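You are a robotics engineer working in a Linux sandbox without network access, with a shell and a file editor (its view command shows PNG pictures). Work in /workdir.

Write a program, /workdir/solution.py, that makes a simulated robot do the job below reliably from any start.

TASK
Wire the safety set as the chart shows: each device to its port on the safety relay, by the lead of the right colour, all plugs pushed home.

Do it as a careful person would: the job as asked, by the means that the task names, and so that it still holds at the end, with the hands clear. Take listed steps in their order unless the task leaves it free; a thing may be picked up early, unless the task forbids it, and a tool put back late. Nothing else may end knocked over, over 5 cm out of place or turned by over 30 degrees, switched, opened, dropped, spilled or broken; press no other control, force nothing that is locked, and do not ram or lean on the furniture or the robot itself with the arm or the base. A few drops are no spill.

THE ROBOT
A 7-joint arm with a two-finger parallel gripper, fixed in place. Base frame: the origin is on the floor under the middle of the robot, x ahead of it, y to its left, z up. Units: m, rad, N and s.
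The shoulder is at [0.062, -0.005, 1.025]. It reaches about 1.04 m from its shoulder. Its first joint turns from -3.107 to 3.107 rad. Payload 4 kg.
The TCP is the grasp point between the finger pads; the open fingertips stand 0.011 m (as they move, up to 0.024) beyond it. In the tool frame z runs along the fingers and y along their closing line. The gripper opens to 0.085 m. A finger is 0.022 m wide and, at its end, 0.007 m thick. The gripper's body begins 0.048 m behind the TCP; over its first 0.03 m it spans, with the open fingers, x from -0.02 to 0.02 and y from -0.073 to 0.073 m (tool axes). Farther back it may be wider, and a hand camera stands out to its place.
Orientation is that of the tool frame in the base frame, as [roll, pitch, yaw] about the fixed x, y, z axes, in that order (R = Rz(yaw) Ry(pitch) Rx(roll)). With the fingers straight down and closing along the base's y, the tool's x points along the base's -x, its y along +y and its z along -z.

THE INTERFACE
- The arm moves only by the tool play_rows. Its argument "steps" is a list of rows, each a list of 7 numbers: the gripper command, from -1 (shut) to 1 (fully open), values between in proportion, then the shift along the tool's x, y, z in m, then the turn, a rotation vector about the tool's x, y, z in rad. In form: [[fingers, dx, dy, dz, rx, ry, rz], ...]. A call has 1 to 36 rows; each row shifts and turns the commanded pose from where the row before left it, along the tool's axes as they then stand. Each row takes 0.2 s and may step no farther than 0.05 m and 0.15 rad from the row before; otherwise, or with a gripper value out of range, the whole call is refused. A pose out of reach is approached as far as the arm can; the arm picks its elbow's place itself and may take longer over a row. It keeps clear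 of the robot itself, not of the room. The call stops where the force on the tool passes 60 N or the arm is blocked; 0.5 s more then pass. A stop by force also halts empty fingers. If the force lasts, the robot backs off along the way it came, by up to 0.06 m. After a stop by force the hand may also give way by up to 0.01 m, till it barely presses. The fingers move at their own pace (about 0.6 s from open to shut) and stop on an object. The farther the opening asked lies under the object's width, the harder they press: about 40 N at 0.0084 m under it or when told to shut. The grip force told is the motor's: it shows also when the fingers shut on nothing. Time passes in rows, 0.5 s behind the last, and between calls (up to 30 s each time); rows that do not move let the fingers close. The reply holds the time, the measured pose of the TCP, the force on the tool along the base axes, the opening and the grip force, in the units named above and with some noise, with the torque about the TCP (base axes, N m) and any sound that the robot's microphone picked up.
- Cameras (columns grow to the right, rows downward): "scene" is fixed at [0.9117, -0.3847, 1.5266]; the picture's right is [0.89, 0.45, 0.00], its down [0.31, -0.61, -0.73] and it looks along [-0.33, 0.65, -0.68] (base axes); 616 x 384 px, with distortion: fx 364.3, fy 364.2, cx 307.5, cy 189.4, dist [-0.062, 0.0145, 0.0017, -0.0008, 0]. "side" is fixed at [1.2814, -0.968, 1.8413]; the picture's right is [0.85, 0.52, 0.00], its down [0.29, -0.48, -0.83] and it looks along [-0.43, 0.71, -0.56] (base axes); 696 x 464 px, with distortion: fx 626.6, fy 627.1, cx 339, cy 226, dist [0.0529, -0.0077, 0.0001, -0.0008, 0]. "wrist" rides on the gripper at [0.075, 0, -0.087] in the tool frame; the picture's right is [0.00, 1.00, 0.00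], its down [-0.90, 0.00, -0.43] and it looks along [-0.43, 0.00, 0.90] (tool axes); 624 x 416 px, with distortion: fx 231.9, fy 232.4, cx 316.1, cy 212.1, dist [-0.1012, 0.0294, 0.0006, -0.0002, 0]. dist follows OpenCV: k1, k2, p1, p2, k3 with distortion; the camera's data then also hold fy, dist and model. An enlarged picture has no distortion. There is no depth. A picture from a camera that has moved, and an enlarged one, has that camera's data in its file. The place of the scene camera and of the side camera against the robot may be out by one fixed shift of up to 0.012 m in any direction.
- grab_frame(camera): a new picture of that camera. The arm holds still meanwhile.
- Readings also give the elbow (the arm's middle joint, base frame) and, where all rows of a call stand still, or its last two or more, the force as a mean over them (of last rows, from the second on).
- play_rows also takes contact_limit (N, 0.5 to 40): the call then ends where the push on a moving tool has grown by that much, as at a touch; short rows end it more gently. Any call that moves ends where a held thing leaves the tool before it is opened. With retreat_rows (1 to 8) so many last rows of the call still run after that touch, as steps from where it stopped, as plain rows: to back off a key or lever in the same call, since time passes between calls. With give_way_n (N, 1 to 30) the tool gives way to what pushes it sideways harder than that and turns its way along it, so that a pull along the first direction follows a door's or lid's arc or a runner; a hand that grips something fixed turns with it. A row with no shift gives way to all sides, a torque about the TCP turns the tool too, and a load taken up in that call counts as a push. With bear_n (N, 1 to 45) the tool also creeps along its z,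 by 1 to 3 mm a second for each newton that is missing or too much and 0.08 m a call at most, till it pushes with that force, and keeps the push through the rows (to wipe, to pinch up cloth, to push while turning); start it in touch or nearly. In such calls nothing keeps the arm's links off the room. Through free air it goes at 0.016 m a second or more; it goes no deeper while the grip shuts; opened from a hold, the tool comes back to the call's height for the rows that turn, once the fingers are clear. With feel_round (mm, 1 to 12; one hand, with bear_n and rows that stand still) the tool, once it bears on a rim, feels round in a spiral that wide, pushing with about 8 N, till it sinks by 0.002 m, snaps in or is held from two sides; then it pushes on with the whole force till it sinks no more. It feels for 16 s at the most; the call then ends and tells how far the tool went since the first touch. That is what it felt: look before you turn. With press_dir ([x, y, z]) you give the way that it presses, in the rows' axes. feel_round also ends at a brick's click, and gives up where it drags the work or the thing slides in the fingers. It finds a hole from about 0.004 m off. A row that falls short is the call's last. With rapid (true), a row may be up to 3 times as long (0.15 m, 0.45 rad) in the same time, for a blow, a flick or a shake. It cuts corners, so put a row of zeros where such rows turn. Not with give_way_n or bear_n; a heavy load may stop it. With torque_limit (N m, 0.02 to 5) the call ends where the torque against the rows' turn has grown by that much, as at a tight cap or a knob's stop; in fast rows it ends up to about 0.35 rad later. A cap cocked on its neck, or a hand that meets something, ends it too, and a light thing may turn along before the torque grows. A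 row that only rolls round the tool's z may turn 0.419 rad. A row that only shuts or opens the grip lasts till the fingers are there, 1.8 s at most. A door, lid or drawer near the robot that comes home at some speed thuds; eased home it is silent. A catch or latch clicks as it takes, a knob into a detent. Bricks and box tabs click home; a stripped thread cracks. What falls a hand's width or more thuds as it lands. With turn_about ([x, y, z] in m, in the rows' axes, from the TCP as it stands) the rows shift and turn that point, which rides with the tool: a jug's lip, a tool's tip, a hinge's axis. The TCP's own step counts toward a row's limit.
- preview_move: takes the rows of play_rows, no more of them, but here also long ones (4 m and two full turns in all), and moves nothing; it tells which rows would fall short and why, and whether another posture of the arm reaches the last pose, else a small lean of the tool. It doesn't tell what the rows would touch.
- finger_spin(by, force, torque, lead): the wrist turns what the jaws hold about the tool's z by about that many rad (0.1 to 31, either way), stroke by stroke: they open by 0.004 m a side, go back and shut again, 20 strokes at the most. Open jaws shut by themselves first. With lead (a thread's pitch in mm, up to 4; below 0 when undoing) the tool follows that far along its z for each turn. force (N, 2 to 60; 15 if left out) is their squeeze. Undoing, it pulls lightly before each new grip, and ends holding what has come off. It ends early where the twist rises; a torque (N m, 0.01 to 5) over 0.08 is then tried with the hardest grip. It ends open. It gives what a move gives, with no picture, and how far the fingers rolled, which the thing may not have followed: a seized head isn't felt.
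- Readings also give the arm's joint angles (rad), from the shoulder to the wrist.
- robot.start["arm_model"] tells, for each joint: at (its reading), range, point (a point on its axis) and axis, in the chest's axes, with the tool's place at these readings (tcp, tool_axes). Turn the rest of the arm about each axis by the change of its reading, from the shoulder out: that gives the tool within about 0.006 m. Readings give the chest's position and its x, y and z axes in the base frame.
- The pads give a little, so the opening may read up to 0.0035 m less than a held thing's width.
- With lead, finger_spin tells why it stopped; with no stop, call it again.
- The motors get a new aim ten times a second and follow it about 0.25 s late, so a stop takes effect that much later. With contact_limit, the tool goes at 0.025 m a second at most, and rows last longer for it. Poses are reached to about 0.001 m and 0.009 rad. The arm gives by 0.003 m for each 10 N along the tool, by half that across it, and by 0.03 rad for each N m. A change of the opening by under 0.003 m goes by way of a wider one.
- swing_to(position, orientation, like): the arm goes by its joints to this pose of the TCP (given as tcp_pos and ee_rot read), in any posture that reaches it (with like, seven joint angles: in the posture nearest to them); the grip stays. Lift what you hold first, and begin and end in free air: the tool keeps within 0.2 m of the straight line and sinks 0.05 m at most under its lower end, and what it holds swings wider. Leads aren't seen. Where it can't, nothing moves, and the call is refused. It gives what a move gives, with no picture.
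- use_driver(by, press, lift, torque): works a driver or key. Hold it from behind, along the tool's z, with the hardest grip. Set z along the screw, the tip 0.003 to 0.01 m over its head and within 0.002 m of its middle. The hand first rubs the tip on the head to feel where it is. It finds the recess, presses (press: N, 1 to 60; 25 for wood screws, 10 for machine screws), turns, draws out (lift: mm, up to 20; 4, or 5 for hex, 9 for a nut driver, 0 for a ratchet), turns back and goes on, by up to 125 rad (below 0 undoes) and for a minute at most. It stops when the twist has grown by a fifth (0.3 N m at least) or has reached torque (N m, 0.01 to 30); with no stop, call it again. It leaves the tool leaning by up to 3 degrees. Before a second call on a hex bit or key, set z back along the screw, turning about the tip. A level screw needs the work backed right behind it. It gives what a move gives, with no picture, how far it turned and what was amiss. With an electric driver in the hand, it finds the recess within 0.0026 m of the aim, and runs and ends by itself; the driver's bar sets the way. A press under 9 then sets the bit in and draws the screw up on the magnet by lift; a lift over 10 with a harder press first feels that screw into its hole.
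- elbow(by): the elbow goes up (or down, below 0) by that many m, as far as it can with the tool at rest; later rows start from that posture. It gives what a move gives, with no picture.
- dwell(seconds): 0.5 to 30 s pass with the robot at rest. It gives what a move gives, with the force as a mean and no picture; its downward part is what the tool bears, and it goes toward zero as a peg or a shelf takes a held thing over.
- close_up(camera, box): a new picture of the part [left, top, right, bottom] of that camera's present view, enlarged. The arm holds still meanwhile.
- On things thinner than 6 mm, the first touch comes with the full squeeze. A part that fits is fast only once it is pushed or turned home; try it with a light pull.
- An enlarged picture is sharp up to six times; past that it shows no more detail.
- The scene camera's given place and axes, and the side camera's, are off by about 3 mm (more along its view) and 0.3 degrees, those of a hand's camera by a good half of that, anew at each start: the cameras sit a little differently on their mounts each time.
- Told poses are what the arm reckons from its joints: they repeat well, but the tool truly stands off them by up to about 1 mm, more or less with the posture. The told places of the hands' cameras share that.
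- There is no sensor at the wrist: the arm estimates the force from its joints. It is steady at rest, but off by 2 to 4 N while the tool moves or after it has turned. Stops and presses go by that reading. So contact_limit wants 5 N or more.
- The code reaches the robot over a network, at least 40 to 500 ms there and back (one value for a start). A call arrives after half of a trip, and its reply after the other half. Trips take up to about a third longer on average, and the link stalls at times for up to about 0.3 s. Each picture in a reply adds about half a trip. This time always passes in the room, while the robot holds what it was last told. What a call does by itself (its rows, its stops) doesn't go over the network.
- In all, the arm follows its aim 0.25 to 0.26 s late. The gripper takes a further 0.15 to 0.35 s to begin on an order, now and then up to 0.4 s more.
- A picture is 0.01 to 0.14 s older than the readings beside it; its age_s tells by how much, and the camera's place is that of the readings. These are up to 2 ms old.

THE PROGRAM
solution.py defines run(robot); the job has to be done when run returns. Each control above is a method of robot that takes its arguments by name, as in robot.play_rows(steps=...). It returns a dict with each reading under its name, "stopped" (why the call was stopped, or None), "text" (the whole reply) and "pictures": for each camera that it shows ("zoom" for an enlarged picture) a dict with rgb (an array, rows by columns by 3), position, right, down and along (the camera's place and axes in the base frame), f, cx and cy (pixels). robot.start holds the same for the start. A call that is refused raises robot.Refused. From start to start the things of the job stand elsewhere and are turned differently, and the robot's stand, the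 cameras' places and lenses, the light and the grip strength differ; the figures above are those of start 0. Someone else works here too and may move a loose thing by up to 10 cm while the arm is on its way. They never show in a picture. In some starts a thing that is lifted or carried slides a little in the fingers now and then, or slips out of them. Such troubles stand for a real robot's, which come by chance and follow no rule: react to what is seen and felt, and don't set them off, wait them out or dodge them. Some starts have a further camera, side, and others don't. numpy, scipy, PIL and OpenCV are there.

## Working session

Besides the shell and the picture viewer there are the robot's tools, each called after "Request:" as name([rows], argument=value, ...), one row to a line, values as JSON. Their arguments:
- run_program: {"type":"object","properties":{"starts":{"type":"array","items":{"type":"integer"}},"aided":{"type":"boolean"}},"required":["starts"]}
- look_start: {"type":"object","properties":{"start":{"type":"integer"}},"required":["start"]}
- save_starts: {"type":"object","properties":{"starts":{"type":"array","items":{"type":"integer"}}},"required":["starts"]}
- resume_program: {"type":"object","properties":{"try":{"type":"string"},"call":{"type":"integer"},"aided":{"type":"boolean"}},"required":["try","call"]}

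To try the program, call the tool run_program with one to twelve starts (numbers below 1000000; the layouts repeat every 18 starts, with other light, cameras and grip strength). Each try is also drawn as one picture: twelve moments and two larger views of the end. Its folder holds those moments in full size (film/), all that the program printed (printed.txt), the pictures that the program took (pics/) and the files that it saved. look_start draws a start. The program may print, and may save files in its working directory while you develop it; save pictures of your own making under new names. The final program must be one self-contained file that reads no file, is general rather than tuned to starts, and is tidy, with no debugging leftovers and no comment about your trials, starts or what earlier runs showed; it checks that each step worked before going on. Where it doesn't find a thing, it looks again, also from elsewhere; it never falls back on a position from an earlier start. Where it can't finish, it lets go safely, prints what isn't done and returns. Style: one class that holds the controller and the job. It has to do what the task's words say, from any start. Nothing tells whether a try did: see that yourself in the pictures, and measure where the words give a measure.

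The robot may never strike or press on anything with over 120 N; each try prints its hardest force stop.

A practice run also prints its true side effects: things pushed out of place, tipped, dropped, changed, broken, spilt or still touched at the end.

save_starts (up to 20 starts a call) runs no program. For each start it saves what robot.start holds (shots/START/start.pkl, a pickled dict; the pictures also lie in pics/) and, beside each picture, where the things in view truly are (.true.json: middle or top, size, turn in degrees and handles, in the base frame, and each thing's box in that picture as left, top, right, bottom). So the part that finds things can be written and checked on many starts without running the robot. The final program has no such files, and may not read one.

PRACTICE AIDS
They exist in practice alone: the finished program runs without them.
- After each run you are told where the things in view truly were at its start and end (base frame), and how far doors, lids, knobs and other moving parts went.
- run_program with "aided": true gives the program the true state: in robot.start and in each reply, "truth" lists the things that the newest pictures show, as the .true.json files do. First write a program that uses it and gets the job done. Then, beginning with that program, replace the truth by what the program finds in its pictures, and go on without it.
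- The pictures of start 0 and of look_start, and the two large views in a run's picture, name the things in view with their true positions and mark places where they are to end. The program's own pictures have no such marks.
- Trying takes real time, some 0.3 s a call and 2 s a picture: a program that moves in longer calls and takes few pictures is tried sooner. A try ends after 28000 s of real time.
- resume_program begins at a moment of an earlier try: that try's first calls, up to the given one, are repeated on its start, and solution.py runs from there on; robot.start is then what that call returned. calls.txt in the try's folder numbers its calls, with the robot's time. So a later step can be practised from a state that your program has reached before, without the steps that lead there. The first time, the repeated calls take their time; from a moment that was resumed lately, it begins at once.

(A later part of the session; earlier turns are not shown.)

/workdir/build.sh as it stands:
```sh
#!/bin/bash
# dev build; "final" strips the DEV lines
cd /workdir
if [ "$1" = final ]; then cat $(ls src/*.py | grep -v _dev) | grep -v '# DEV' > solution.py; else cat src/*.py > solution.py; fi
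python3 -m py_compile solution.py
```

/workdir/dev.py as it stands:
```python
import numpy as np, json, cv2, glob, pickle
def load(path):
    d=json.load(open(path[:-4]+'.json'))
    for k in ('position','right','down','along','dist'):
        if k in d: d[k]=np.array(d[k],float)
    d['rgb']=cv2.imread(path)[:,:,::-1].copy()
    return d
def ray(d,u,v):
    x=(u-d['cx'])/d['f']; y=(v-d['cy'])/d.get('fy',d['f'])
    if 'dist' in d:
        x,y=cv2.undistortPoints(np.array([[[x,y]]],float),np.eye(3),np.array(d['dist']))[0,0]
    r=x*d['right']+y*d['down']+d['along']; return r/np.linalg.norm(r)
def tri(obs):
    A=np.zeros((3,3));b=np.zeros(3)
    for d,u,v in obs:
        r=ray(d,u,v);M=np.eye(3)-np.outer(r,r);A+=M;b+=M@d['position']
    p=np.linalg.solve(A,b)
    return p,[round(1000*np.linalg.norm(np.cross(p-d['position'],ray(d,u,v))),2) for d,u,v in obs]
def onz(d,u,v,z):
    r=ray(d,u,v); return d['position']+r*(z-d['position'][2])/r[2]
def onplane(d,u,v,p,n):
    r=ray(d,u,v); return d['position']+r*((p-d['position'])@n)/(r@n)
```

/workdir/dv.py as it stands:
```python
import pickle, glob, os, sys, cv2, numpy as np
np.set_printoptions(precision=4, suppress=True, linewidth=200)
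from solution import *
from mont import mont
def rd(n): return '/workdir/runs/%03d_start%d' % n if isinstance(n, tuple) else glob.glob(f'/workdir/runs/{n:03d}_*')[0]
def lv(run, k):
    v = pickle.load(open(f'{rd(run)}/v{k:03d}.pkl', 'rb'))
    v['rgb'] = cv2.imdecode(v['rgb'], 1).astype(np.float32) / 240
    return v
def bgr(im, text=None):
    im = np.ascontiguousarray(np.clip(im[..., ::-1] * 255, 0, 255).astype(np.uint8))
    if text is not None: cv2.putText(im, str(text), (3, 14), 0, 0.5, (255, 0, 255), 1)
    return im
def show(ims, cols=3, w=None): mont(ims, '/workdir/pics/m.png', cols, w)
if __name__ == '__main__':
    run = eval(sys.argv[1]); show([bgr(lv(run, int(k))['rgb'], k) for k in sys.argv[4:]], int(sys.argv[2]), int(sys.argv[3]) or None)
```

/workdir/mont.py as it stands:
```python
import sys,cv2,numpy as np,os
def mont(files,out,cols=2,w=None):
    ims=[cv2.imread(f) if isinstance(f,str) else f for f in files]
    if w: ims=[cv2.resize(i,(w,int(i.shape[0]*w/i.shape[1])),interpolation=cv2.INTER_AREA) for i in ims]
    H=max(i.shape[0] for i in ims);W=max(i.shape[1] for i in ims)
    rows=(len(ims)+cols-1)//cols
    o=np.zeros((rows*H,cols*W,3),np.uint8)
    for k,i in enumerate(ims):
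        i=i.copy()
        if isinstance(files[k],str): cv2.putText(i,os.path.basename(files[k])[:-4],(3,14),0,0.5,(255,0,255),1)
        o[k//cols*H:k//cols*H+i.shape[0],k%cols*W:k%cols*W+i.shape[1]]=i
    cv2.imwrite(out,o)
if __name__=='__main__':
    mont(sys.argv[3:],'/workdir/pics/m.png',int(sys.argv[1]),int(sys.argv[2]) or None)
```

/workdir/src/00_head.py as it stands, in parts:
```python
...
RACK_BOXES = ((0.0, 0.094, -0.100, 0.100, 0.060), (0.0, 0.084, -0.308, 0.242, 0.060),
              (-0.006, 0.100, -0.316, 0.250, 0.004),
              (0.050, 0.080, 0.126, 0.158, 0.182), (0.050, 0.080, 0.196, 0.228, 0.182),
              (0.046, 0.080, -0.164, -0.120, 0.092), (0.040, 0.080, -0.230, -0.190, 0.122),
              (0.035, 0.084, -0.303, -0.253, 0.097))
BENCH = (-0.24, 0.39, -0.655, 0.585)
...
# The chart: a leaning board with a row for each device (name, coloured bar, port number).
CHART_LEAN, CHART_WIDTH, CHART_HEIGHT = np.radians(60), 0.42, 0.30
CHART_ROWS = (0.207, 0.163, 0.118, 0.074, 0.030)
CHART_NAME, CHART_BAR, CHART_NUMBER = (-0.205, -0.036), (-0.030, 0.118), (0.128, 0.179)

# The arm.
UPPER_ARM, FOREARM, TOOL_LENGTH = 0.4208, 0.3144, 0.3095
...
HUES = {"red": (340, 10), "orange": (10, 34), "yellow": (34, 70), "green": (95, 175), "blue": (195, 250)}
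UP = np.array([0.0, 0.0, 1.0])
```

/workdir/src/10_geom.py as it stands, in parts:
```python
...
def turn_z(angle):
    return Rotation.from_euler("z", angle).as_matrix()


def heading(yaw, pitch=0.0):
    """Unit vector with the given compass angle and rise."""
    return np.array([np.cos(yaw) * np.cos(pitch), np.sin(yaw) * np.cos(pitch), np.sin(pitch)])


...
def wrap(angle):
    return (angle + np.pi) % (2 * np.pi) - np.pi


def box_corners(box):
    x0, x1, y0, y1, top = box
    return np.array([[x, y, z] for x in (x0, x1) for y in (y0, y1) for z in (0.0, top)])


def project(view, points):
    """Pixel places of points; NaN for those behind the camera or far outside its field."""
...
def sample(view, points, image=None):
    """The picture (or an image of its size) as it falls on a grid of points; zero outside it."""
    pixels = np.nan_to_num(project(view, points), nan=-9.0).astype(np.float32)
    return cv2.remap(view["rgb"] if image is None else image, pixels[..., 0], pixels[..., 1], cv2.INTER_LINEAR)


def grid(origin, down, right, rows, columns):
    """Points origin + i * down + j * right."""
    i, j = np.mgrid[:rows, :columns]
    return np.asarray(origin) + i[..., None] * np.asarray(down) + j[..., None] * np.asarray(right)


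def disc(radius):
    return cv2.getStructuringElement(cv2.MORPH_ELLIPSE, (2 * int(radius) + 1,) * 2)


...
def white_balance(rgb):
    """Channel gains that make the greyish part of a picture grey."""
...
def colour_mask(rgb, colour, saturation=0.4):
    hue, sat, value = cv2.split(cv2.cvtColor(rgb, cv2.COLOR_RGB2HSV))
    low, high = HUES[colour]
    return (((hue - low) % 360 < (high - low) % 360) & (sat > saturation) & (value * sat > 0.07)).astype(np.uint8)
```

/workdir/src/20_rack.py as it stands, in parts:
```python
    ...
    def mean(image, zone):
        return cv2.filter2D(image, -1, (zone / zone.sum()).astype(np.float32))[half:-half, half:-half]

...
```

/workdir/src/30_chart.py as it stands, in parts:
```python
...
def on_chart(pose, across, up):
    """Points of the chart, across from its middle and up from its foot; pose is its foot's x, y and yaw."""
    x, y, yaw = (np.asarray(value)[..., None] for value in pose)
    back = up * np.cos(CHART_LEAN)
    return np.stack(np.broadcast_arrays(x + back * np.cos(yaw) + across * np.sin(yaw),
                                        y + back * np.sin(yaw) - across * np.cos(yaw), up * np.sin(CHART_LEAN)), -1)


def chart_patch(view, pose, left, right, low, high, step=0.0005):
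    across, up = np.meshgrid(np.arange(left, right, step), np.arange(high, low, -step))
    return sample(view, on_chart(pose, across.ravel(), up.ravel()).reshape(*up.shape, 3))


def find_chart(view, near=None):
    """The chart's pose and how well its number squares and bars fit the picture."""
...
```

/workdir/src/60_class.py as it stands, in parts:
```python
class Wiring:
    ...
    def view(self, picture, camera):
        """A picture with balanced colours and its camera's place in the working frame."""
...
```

View /workdir/pics/m.png

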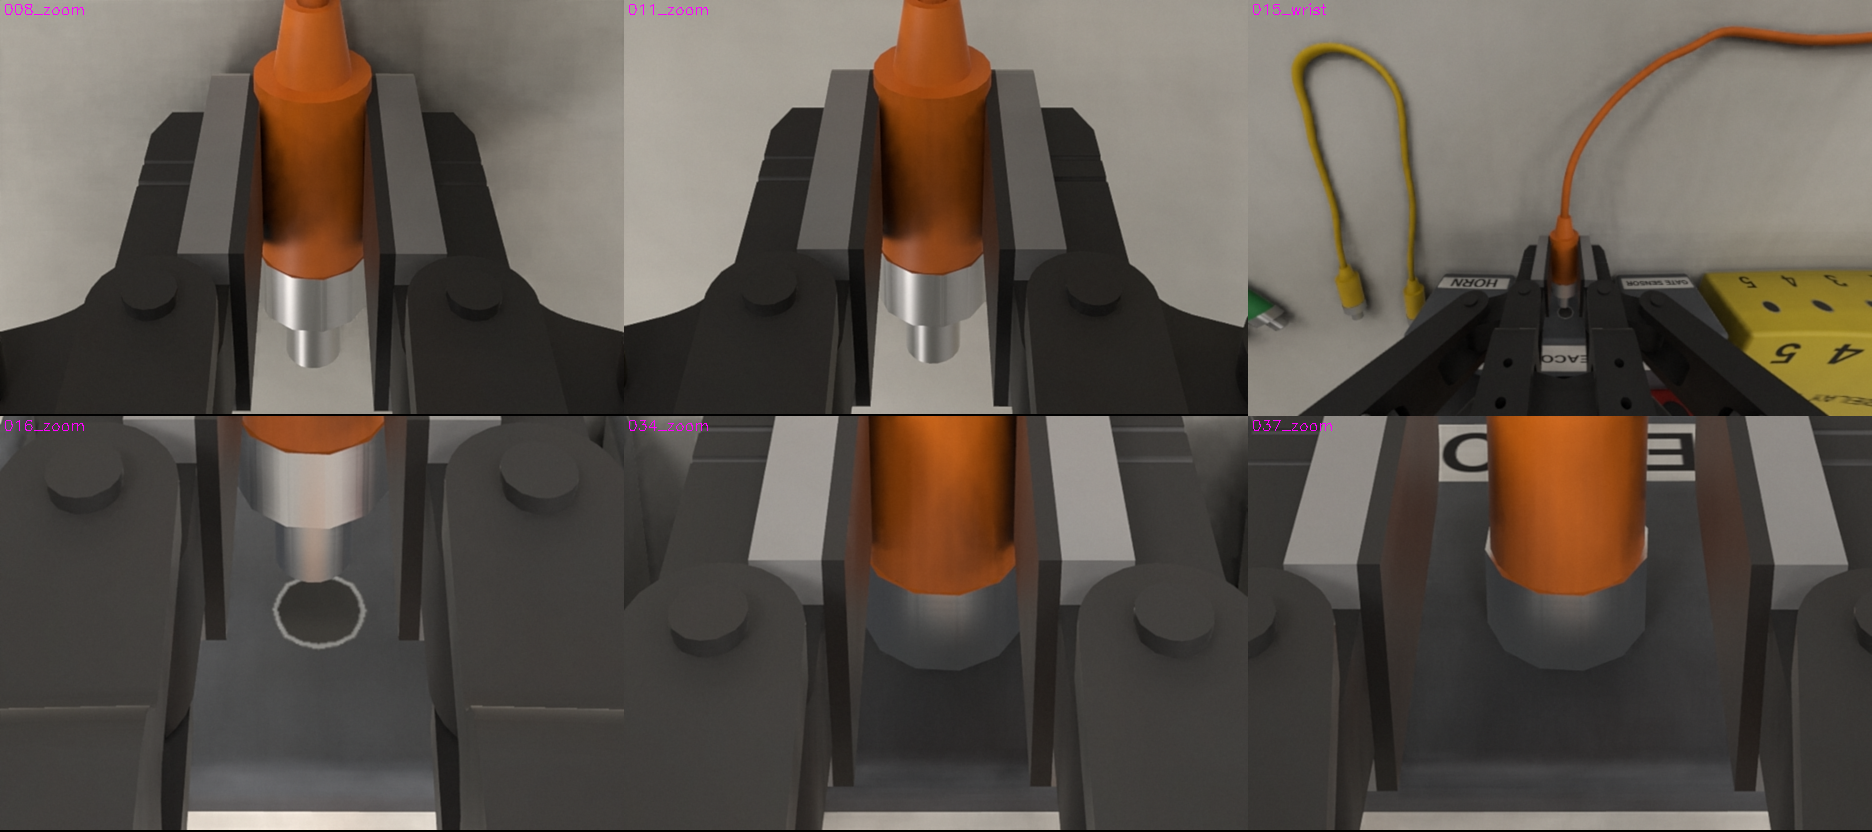

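```bash
cd /workdir; python3 - <<'E'
s=open('src/00_head.py').read()
s=s.replace('''# The arm.''','''# A plug, measured forwards from the middle of its coloured body, and its cable.
PLUG_RADIUS, NUT_RADIUS, PIN_RADIUS, CABLE_RADIUS = 0.0082, 0.0088, 0.00425, 0.00225
BOOT_END, BODY_END, NUT_END, PIN_END = -0.024, 0.014, 0.024, 0.036

# The arm.''')
open('src/00_head.py','w').write(s)
E
cat > src/40_leads.py <<'E'
# ---------------------------------------------------------------- maps of the bench, a cell to the millimetre

def cells(points):
    return (np.asarray(points)[..., :2] - BENCH[::2]) * 1000


def bench_points(height):
    rows, columns = np.round(cells(BENCH[1::2])).astype(int)
    return grid([*BENCH[::2], height], [0.001, 0, 0], [0, 0.001, 0], rows, columns)


def map_at(bench_map, points):
    """The map's values at points; those off the bench get the value at its edge."""
    index = np.clip(np.round(cells(points)).astype(int), 0, np.subtract(bench_map.shape, 1))
    return bench_map[index[..., 0], index[..., 1]]


def fill(bench_map, points, value=1):
    """Marks the area that the points span."""
    cv2.fillConvexPoly(bench_map, cv2.convexHull(np.round(cells(points)[:, ::-1]).astype(np.int32)), value)


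def around(place, yaw, along, across):
    """The points (x, y) at every pair of distances along and across a direction from a place."""
    along, across = (values.ravel() for values in np.meshgrid(along, across))
    cos, sin = np.cos(yaw)[..., None], np.sin(yaw)[..., None]
    return np.asarray(place)[..., None, :2] + np.stack([along * cos - across * sin, along * sin + across * cos], -1)


def lead_maps(view, solids):
    """Where on the bench the view shows each colour, leaving out what the solids cover."""
    picture = cv2.GaussianBlur(sample(view, bench_points(0.006)), (0, 0), 0.8)
    hidden, eye = np.zeros(picture.shape[:2], np.uint8), view["eye"]
    for corners in solids:
        fill(hidden, eye + (corners - eye) * ((eye[2] - 0.006) / np.maximum(eye[2] - corners[:, 2:], 0.02)))
    hidden = cv2.dilate(hidden, disc(5))
    hidden[[*range(6), *range(-6, 0)]] = hidden[:, [*range(6), *range(-6, 0)]] = 1
    maps = {}
    for colour in HUES:
        _, labels, stats, _ = cv2.connectedComponentsWithStats(colour_mask(picture, colour, 0.33) & (1 - hidden))
        maps[colour] = ((stats[labels, cv2.CC_STAT_AREA] > 60) & (labels > 0)).astype(np.uint8)
    return maps


# ---------------------------------------------------------------- plugs and cables

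def find_plugs(lead_map):
    """Poses (x, y, z, yaw, pitch) of the plugs in a map: a thick body with a boot behind and bare metal ahead."""
    zones = ((1.0, np.linspace(-0.012, 0.012, 7), np.linspace(-0.0065, 0.0065, 5)),
             (0.5, np.linspace(-0.028, -0.016, 5), [-0.001, 0.001]),
             (-1.0, [0.018, 0.020, 0.023], np.linspace(-0.006, 0.006, 5)),
             (-0.3, [-0.022, -0.019], [-0.009, 0.009]),
             (-0.5, np.linspace(-0.012, 0.012, 5), [-0.0115, -0.0105, 0.0105, 0.0115]))
    soft = cv2.GaussianBlur(lead_map.astype(np.float32), (0, 0), 1.0)
    labels, count = ndimage.label(cv2.distanceTransform(lead_map, cv2.DIST_L2, 5) > 5.5)
    plugs = []
    for middle in ndimage.center_of_mass(labels > 0, labels, range(1, count + 1)):
        tries = np.mgrid[-0.007:0.0071:0.001, -0.007:0.0071:0.001, -np.pi:np.pi:0.07].reshape(3, -1).T
        tries[:, :2] += np.divide(middle, 1000) + BENCH[::2]
        scores = sum(weight * map_at(soft, around(tries, tries[:, 2], along, across)).mean(1) for weight, along, across in zones)
        x, y, yaw = tries[np.argmax(scores)]
        if scores.max() > 0.95:
            plugs.append(np.array([x, y, PLUG_RADIUS, yaw, 0.0]))
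    return plugs


def find_cable(lead_map):
    """Poses (x, y, z, yaw, pitch) along the single, fairly straight stretches of cable in a map."""
    depth = cv2.distanceTransform(lead_map, cv2.DIST_L2, 5)
    marked = np.argwhere(lead_map)
    stretches = []
    for cell in np.argwhere((depth >= cv2.dilate(depth, disc(1))) & (depth > 1.3) & (depth < 4.5)):
        if all(np.linalg.norm(cells(stretch) - cell) > 7 for stretch in stretches):
            near = marked[np.linalg.norm(marked - cell, axis=1) < 14]
            spreads, directions = np.linalg.eigh(np.cov(near.T))
            if spreads[0] < 7 and spreads[1] > 45:
                stretches.append(np.array([*(near.mean(0) / 1000 + BENCH[::2]), CABLE_RADIUS, np.arctan2(*directions[::-1, 1]), 0.0]))
    return stretches


def plug_edges(pose, eye):
    """Lines on a plug that show as edges from the eye: seven round its coloured part, then two across the metal."""
    axis = heading(*pose[3:])
    sight = eye - pose[:3]
    near = sight - (sight @ axis) * axis
    near /= np.linalg.norm(near)
    rim = 135 if (sight + BODY_END * axis) @ axis < 0 else 45
    tip = 0 if (sight - PIN_END * axis) @ axis < 0 else 180
    body, nut, pin = FACETED * np.array([PLUG_RADIUS, NUT_RADIUS, PIN_RADIUS])
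    right = [((0.011, body, 87), (-0.011, body, 87)), ((-BODY_END, body, 90), (-BODY_END, body, rim)),
             ((-0.018, BOOT_RADII[0], 88), (-0.023, BOOT_RADII[1], 88))]
    ends = (right + [np.multiply(line[::-1], [1, 1, -1]) for line in right]
            + [((at, radius, turn - 55), (at, radius, turn + 55)) for at, radius, turn in ((BODY_END, body, 0), (NUT_END, nut, 0), (PIN_END, pin, tip))])
    along, radius, angle = np.array([np.linspace(*line, 9) for line in ends]).transpose(2, 0, 1)[..., None]
    return pose[:3] + along * axis + radius * (np.cos(np.radians(angle)) * near + np.sin(np.radians(angle)) * np.cross(axis, near))


def fit_plug(view, colour, guess, spread, held=False):
    """The plug pose near the guess whose edges match the picture, and the share of them that do."""
    hue, saturation, value = cv2.split(cv2.cvtColor(view["rgb"], cv2.COLOR_RGB2HSV))
    low, high = HUES[colour]
    off_hue = np.abs(wrap(np.radians(hue - low - (high - low) % 360 / 2)))
    tint = saturation * value * np.clip(2 - off_hue / np.radians((high - low) % 360 / 2 + 3), 0, 1)
    scale = view["f"] / ((guess[:3] - view["eye"]) @ view["axes"][2])
    tint, value = (cv2.GaussianBlur(image.astype(np.float32), (0, 0), max(0.7, 0.00015 * scale)) for image in (tint, value))
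    lines = [1, 2, 4, 5, 6, 7, 8] if held else list(range(9))
    pose = np.array(guess, float)
    for reach in (0.004, 0.0025, 0.0015, 0.0008):
        pixels = project(view, plug_edges(pose, view["eye"])[lines])
        normals = np.gradient(pixels, axis=1)[..., ::-1] * [1, -1]
        normals /= np.linalg.norm(normals, axis=-1, keepdims=True)
        offsets = np.linspace(-reach, reach, 81)
        places = (pixels[..., None, :] + normals[..., None, :] * offsets[:, None] * scale).astype(np.float32)
        slopes = [np.gradient(cv2.remap(tint if line < 7 else value, at, None, cv2.INTER_LINEAR, borderMode=cv2.BORDER_REPLICATE), axis=1)
                  for line, at in zip(lines, np.nan_to_num(places))]
        strength = np.array([-slope if line < 7 else np.abs(slope) for line, slope in zip(lines, slopes)])
        strength = ndimage.gaussian_filter1d(strength, 1.0, axis=1) * np.exp(-0.5 * (offsets / reach) ** 2)
        found = pixels + normals * offsets[strength.argmax(2)][..., None] * scale
        clear = strength.max(2) / (offsets[1] - offsets[0]) > 15

        def misses(p):
            gaps = np.sum((project(view, plug_edges(p, view["eye"])[lines]) - found) * normals, -1)
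            return np.nan_to_num(gaps / scale / 0.0003) * clear

        pose = least_squares(lambda p: np.append(np.arcsinh(misses(p)), (p - guess) / spread), pose, x_scale=spread).x
    global DBG; DBG = found, clear, misses(pose)  # DEV
    return pose, np.mean(clear & (np.abs(misses(pose)) < 1.5))


E
python3 - <<'E'
s=open('/workdir/src/00_head.py').read()
s=s.replace('''BOOT_END, BODY''','''BOOT_RADII, FACETED = (0.0047, 0.0038), 0.99
BOOT_END, BODY''')
open('/workdir/src/00_head.py','w').write(s)
E
./build.sh; cat >> dv.py <<'E'
def draw_fit(v,pose,text=None):
    import solution
    im=bgr(v['rgb'],text)
    for L in project(v,plug_edges(pose,v['eye'])):
        cv2.polylines(im,[np.round(np.nan_to_num(L)*8).astype(np.int32)],False,(0,255,0),1,cv2.LINE_AA,3)
    f,c,m=solution.DBG
    for p,k in zip(f.reshape(-1,2),c.ravel()):
        if np.isfinite(p).all(): cv2.circle(im,tuple(np.round(p).astype(int).tolist()),1,(255,0,255) if k else (255,255,0),-1)
    return im
E
python3 - <<'E'
s=open('/workdir/dv.py').read()
a=s.index("if __name__"); b=s.index("def draw_fit")
open('/workdir/dv.py','w').write(s[:a]+s[b:]+s[a:b])
E
cat > t7.py <<'E'
from dv import *
import dev,time,solution
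ims=[]
for n in ('008','011'):
    d=dev.load(f'runs/006_start1/pics/{n}_zoom.png')
    v=dict(rgb=d['rgb'].astype(np.float32)/255,eye=d['position'],axes=np.array([d[k] for k in ('right','down','along')]),f=d['f'],cx=d['cx'],cy=d['cy'])
    v['rgb']=v['rgb']*white_balance(d['rgb']).astype(np.float32)
    yaw=np.arctan2(-v['axes'][0,0],v['axes'][0,1])
    c=v['eye']+0.075*heading(yaw)-0.105*UP
    for sp in ([.003,.003,.003,.05,.05],[.03,.03,.03,.5,.5]):
        t=time.time();p,q=fit_plug(v,'orange',np.array([*c,yaw,0]),np.array(sp),True)
        print(n,(p[:3]-c)@turn_z(yaw)*1000,p[2],p[3]-yaw,p[4],q,time.time()-t)
        print(np.round(solution.DBG[2].mean(1)*.3,2))
        ims.append(cv2.resize(draw_fit(v,p),None,fx=1.4,fy=1.4))
show(ims,2)
E
python3 t7.py
```

```text
008 [ 3.4568  0.1771 -1.6446] 0.7469554277139412 0.00683802073477513 -0.020378521135818478 0.9682539682539683 0.2342832088470459
[ 0.03 -0.    0.05  0.   -0.11  0.1  -0.04]
008 [ 3.4922  0.2306 -1.6999] 0.7469001156982569 0.010289674406476879 -0.021970241385677797 0.9682539682539683 0.23415207862854004
[ 0.01 -0.01  0.04 -0.02 -0.12  0.13 -0.02]
011 [ 3.8821  0.1125 -2.2119] 0.7963881287633902 0.002320047722785823 -0.017181795738678545 1.0 0.21368074417114258
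[ 0.03 -0.    0.03 -0.   -0.16  0.27 -0.07]
011 [ 3.9748  0.1254 -2.3905] 0.7962095409904417 0.003051762462322305 -0.014362449490158096 1.0 0.21815752983093262
[ 0.03 -0.03  0.02 -0.02 -0.17  0.25 -0.07]
```

View /workdir/pics/m.png

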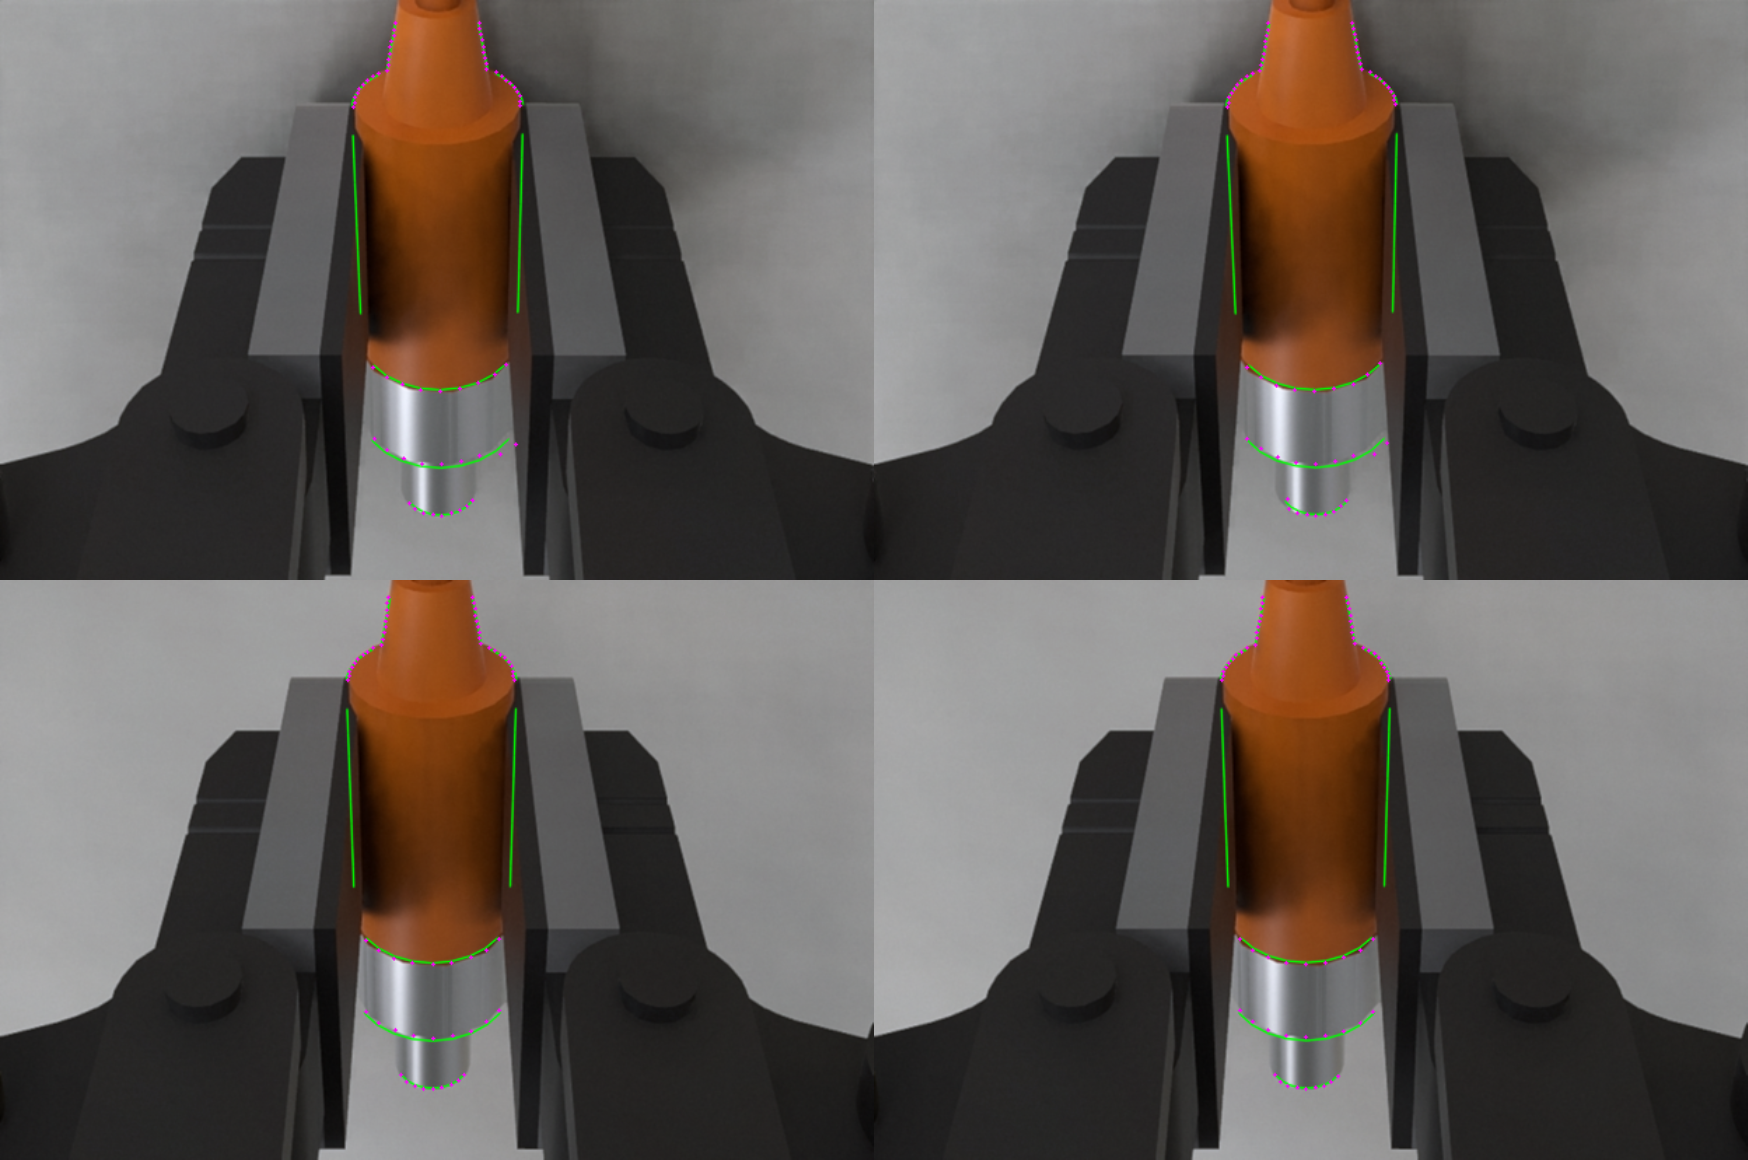

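```bash
cd /workdir; python3 - <<'E'
s=open('src/30_chart.py').read()
s=s.replace('''def chart_patch''','''def chart_corners(pose):
    """Corners of the board and of the ground that it and its prop stand on."""
    across = CHART_WIDTH / 2 * np.array([-1, 1, -1, 1, -1, 1])
    corners = on_chart(pose, across, CHART_HEIGHT * np.array([0, 0, 1, 1, 1.33, 1.33]))
    corners[4:, 2] = 0
    return corners


def chart_patch''')
s=s.replace("CHART_LEAN, CHART","CHART_LEAN, CHART")
open('src/30_chart.py','w').write(s)
s=open('src/00_head.py').read()
s=s.replace("0.42, 0.30\n","0.42, 0.305\n")
open('src/00_head.py','w').write(s)
E
./build.sh; python3 - <<'E'
s=open('/workdir/dv.py').read()
s=s.replace("if __name__",'''COL=dict(red=(0,0,255),orange=(0,140,255),yellow=(0,230,230),green=(0,180,0),blue=(255,80,0))
def draw_map(v,solids,text=None,cable=True):
    im=bgr(sample(v,bench_points(0.006))*0.7+0.2)
    maps=lead_maps(v,solids)
    px=lambda p:tuple(np.round(cells(p)[::-1]).astype(int).tolist())
    for c,m in maps.items():
        im[m>0]=COL[c]
    for c,m in maps.items():
        for p in find_plugs(m): cv2.arrowedLine(im,px(p[:3]-.014*heading(p[3])),px(p[:3]+.036*heading(p[3])),(0,0,0),2)
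        if cable:
          for p in find_cable(m): cv2.line(im,px(p[:3]-.004*heading(p[3]+1.57)),px(p[:3]+.004*heading(p[3]+1.57)),(0,0,0),1)
    im=np.ascontiguousarray(im[::-1,::-1])
    if text is not None: cv2.putText(im, str(text), (3, 24), 0, 0.8, (255, 0, 255), 2)
    return im
if __name__''')
open('/workdir/dv.py','w').write(s)
E
cat > t8.py <<'E'
from dv import *
import time
ims=[]
for s in (8,14,15,12):
    pose,_=find_chart(lv((12,s),10))
    solids=[box_corners(b) for b in RACK_BOXES]+[chart_corners(pose)]
    t=time.time()
    a,b,c=[draw_map(lv((12,s),k),solids) for k in (11,12,13)]
    print(time.time()-t)
    ims.append(np.hstack([a[:,:420],b[:,300:960],c[:,780:]]))
show(ims,1,1200)
E
python3 t8.py
```

```text
4.44356107711792
4.0556864738464355
4.6362879276275635
4.824232816696167
```

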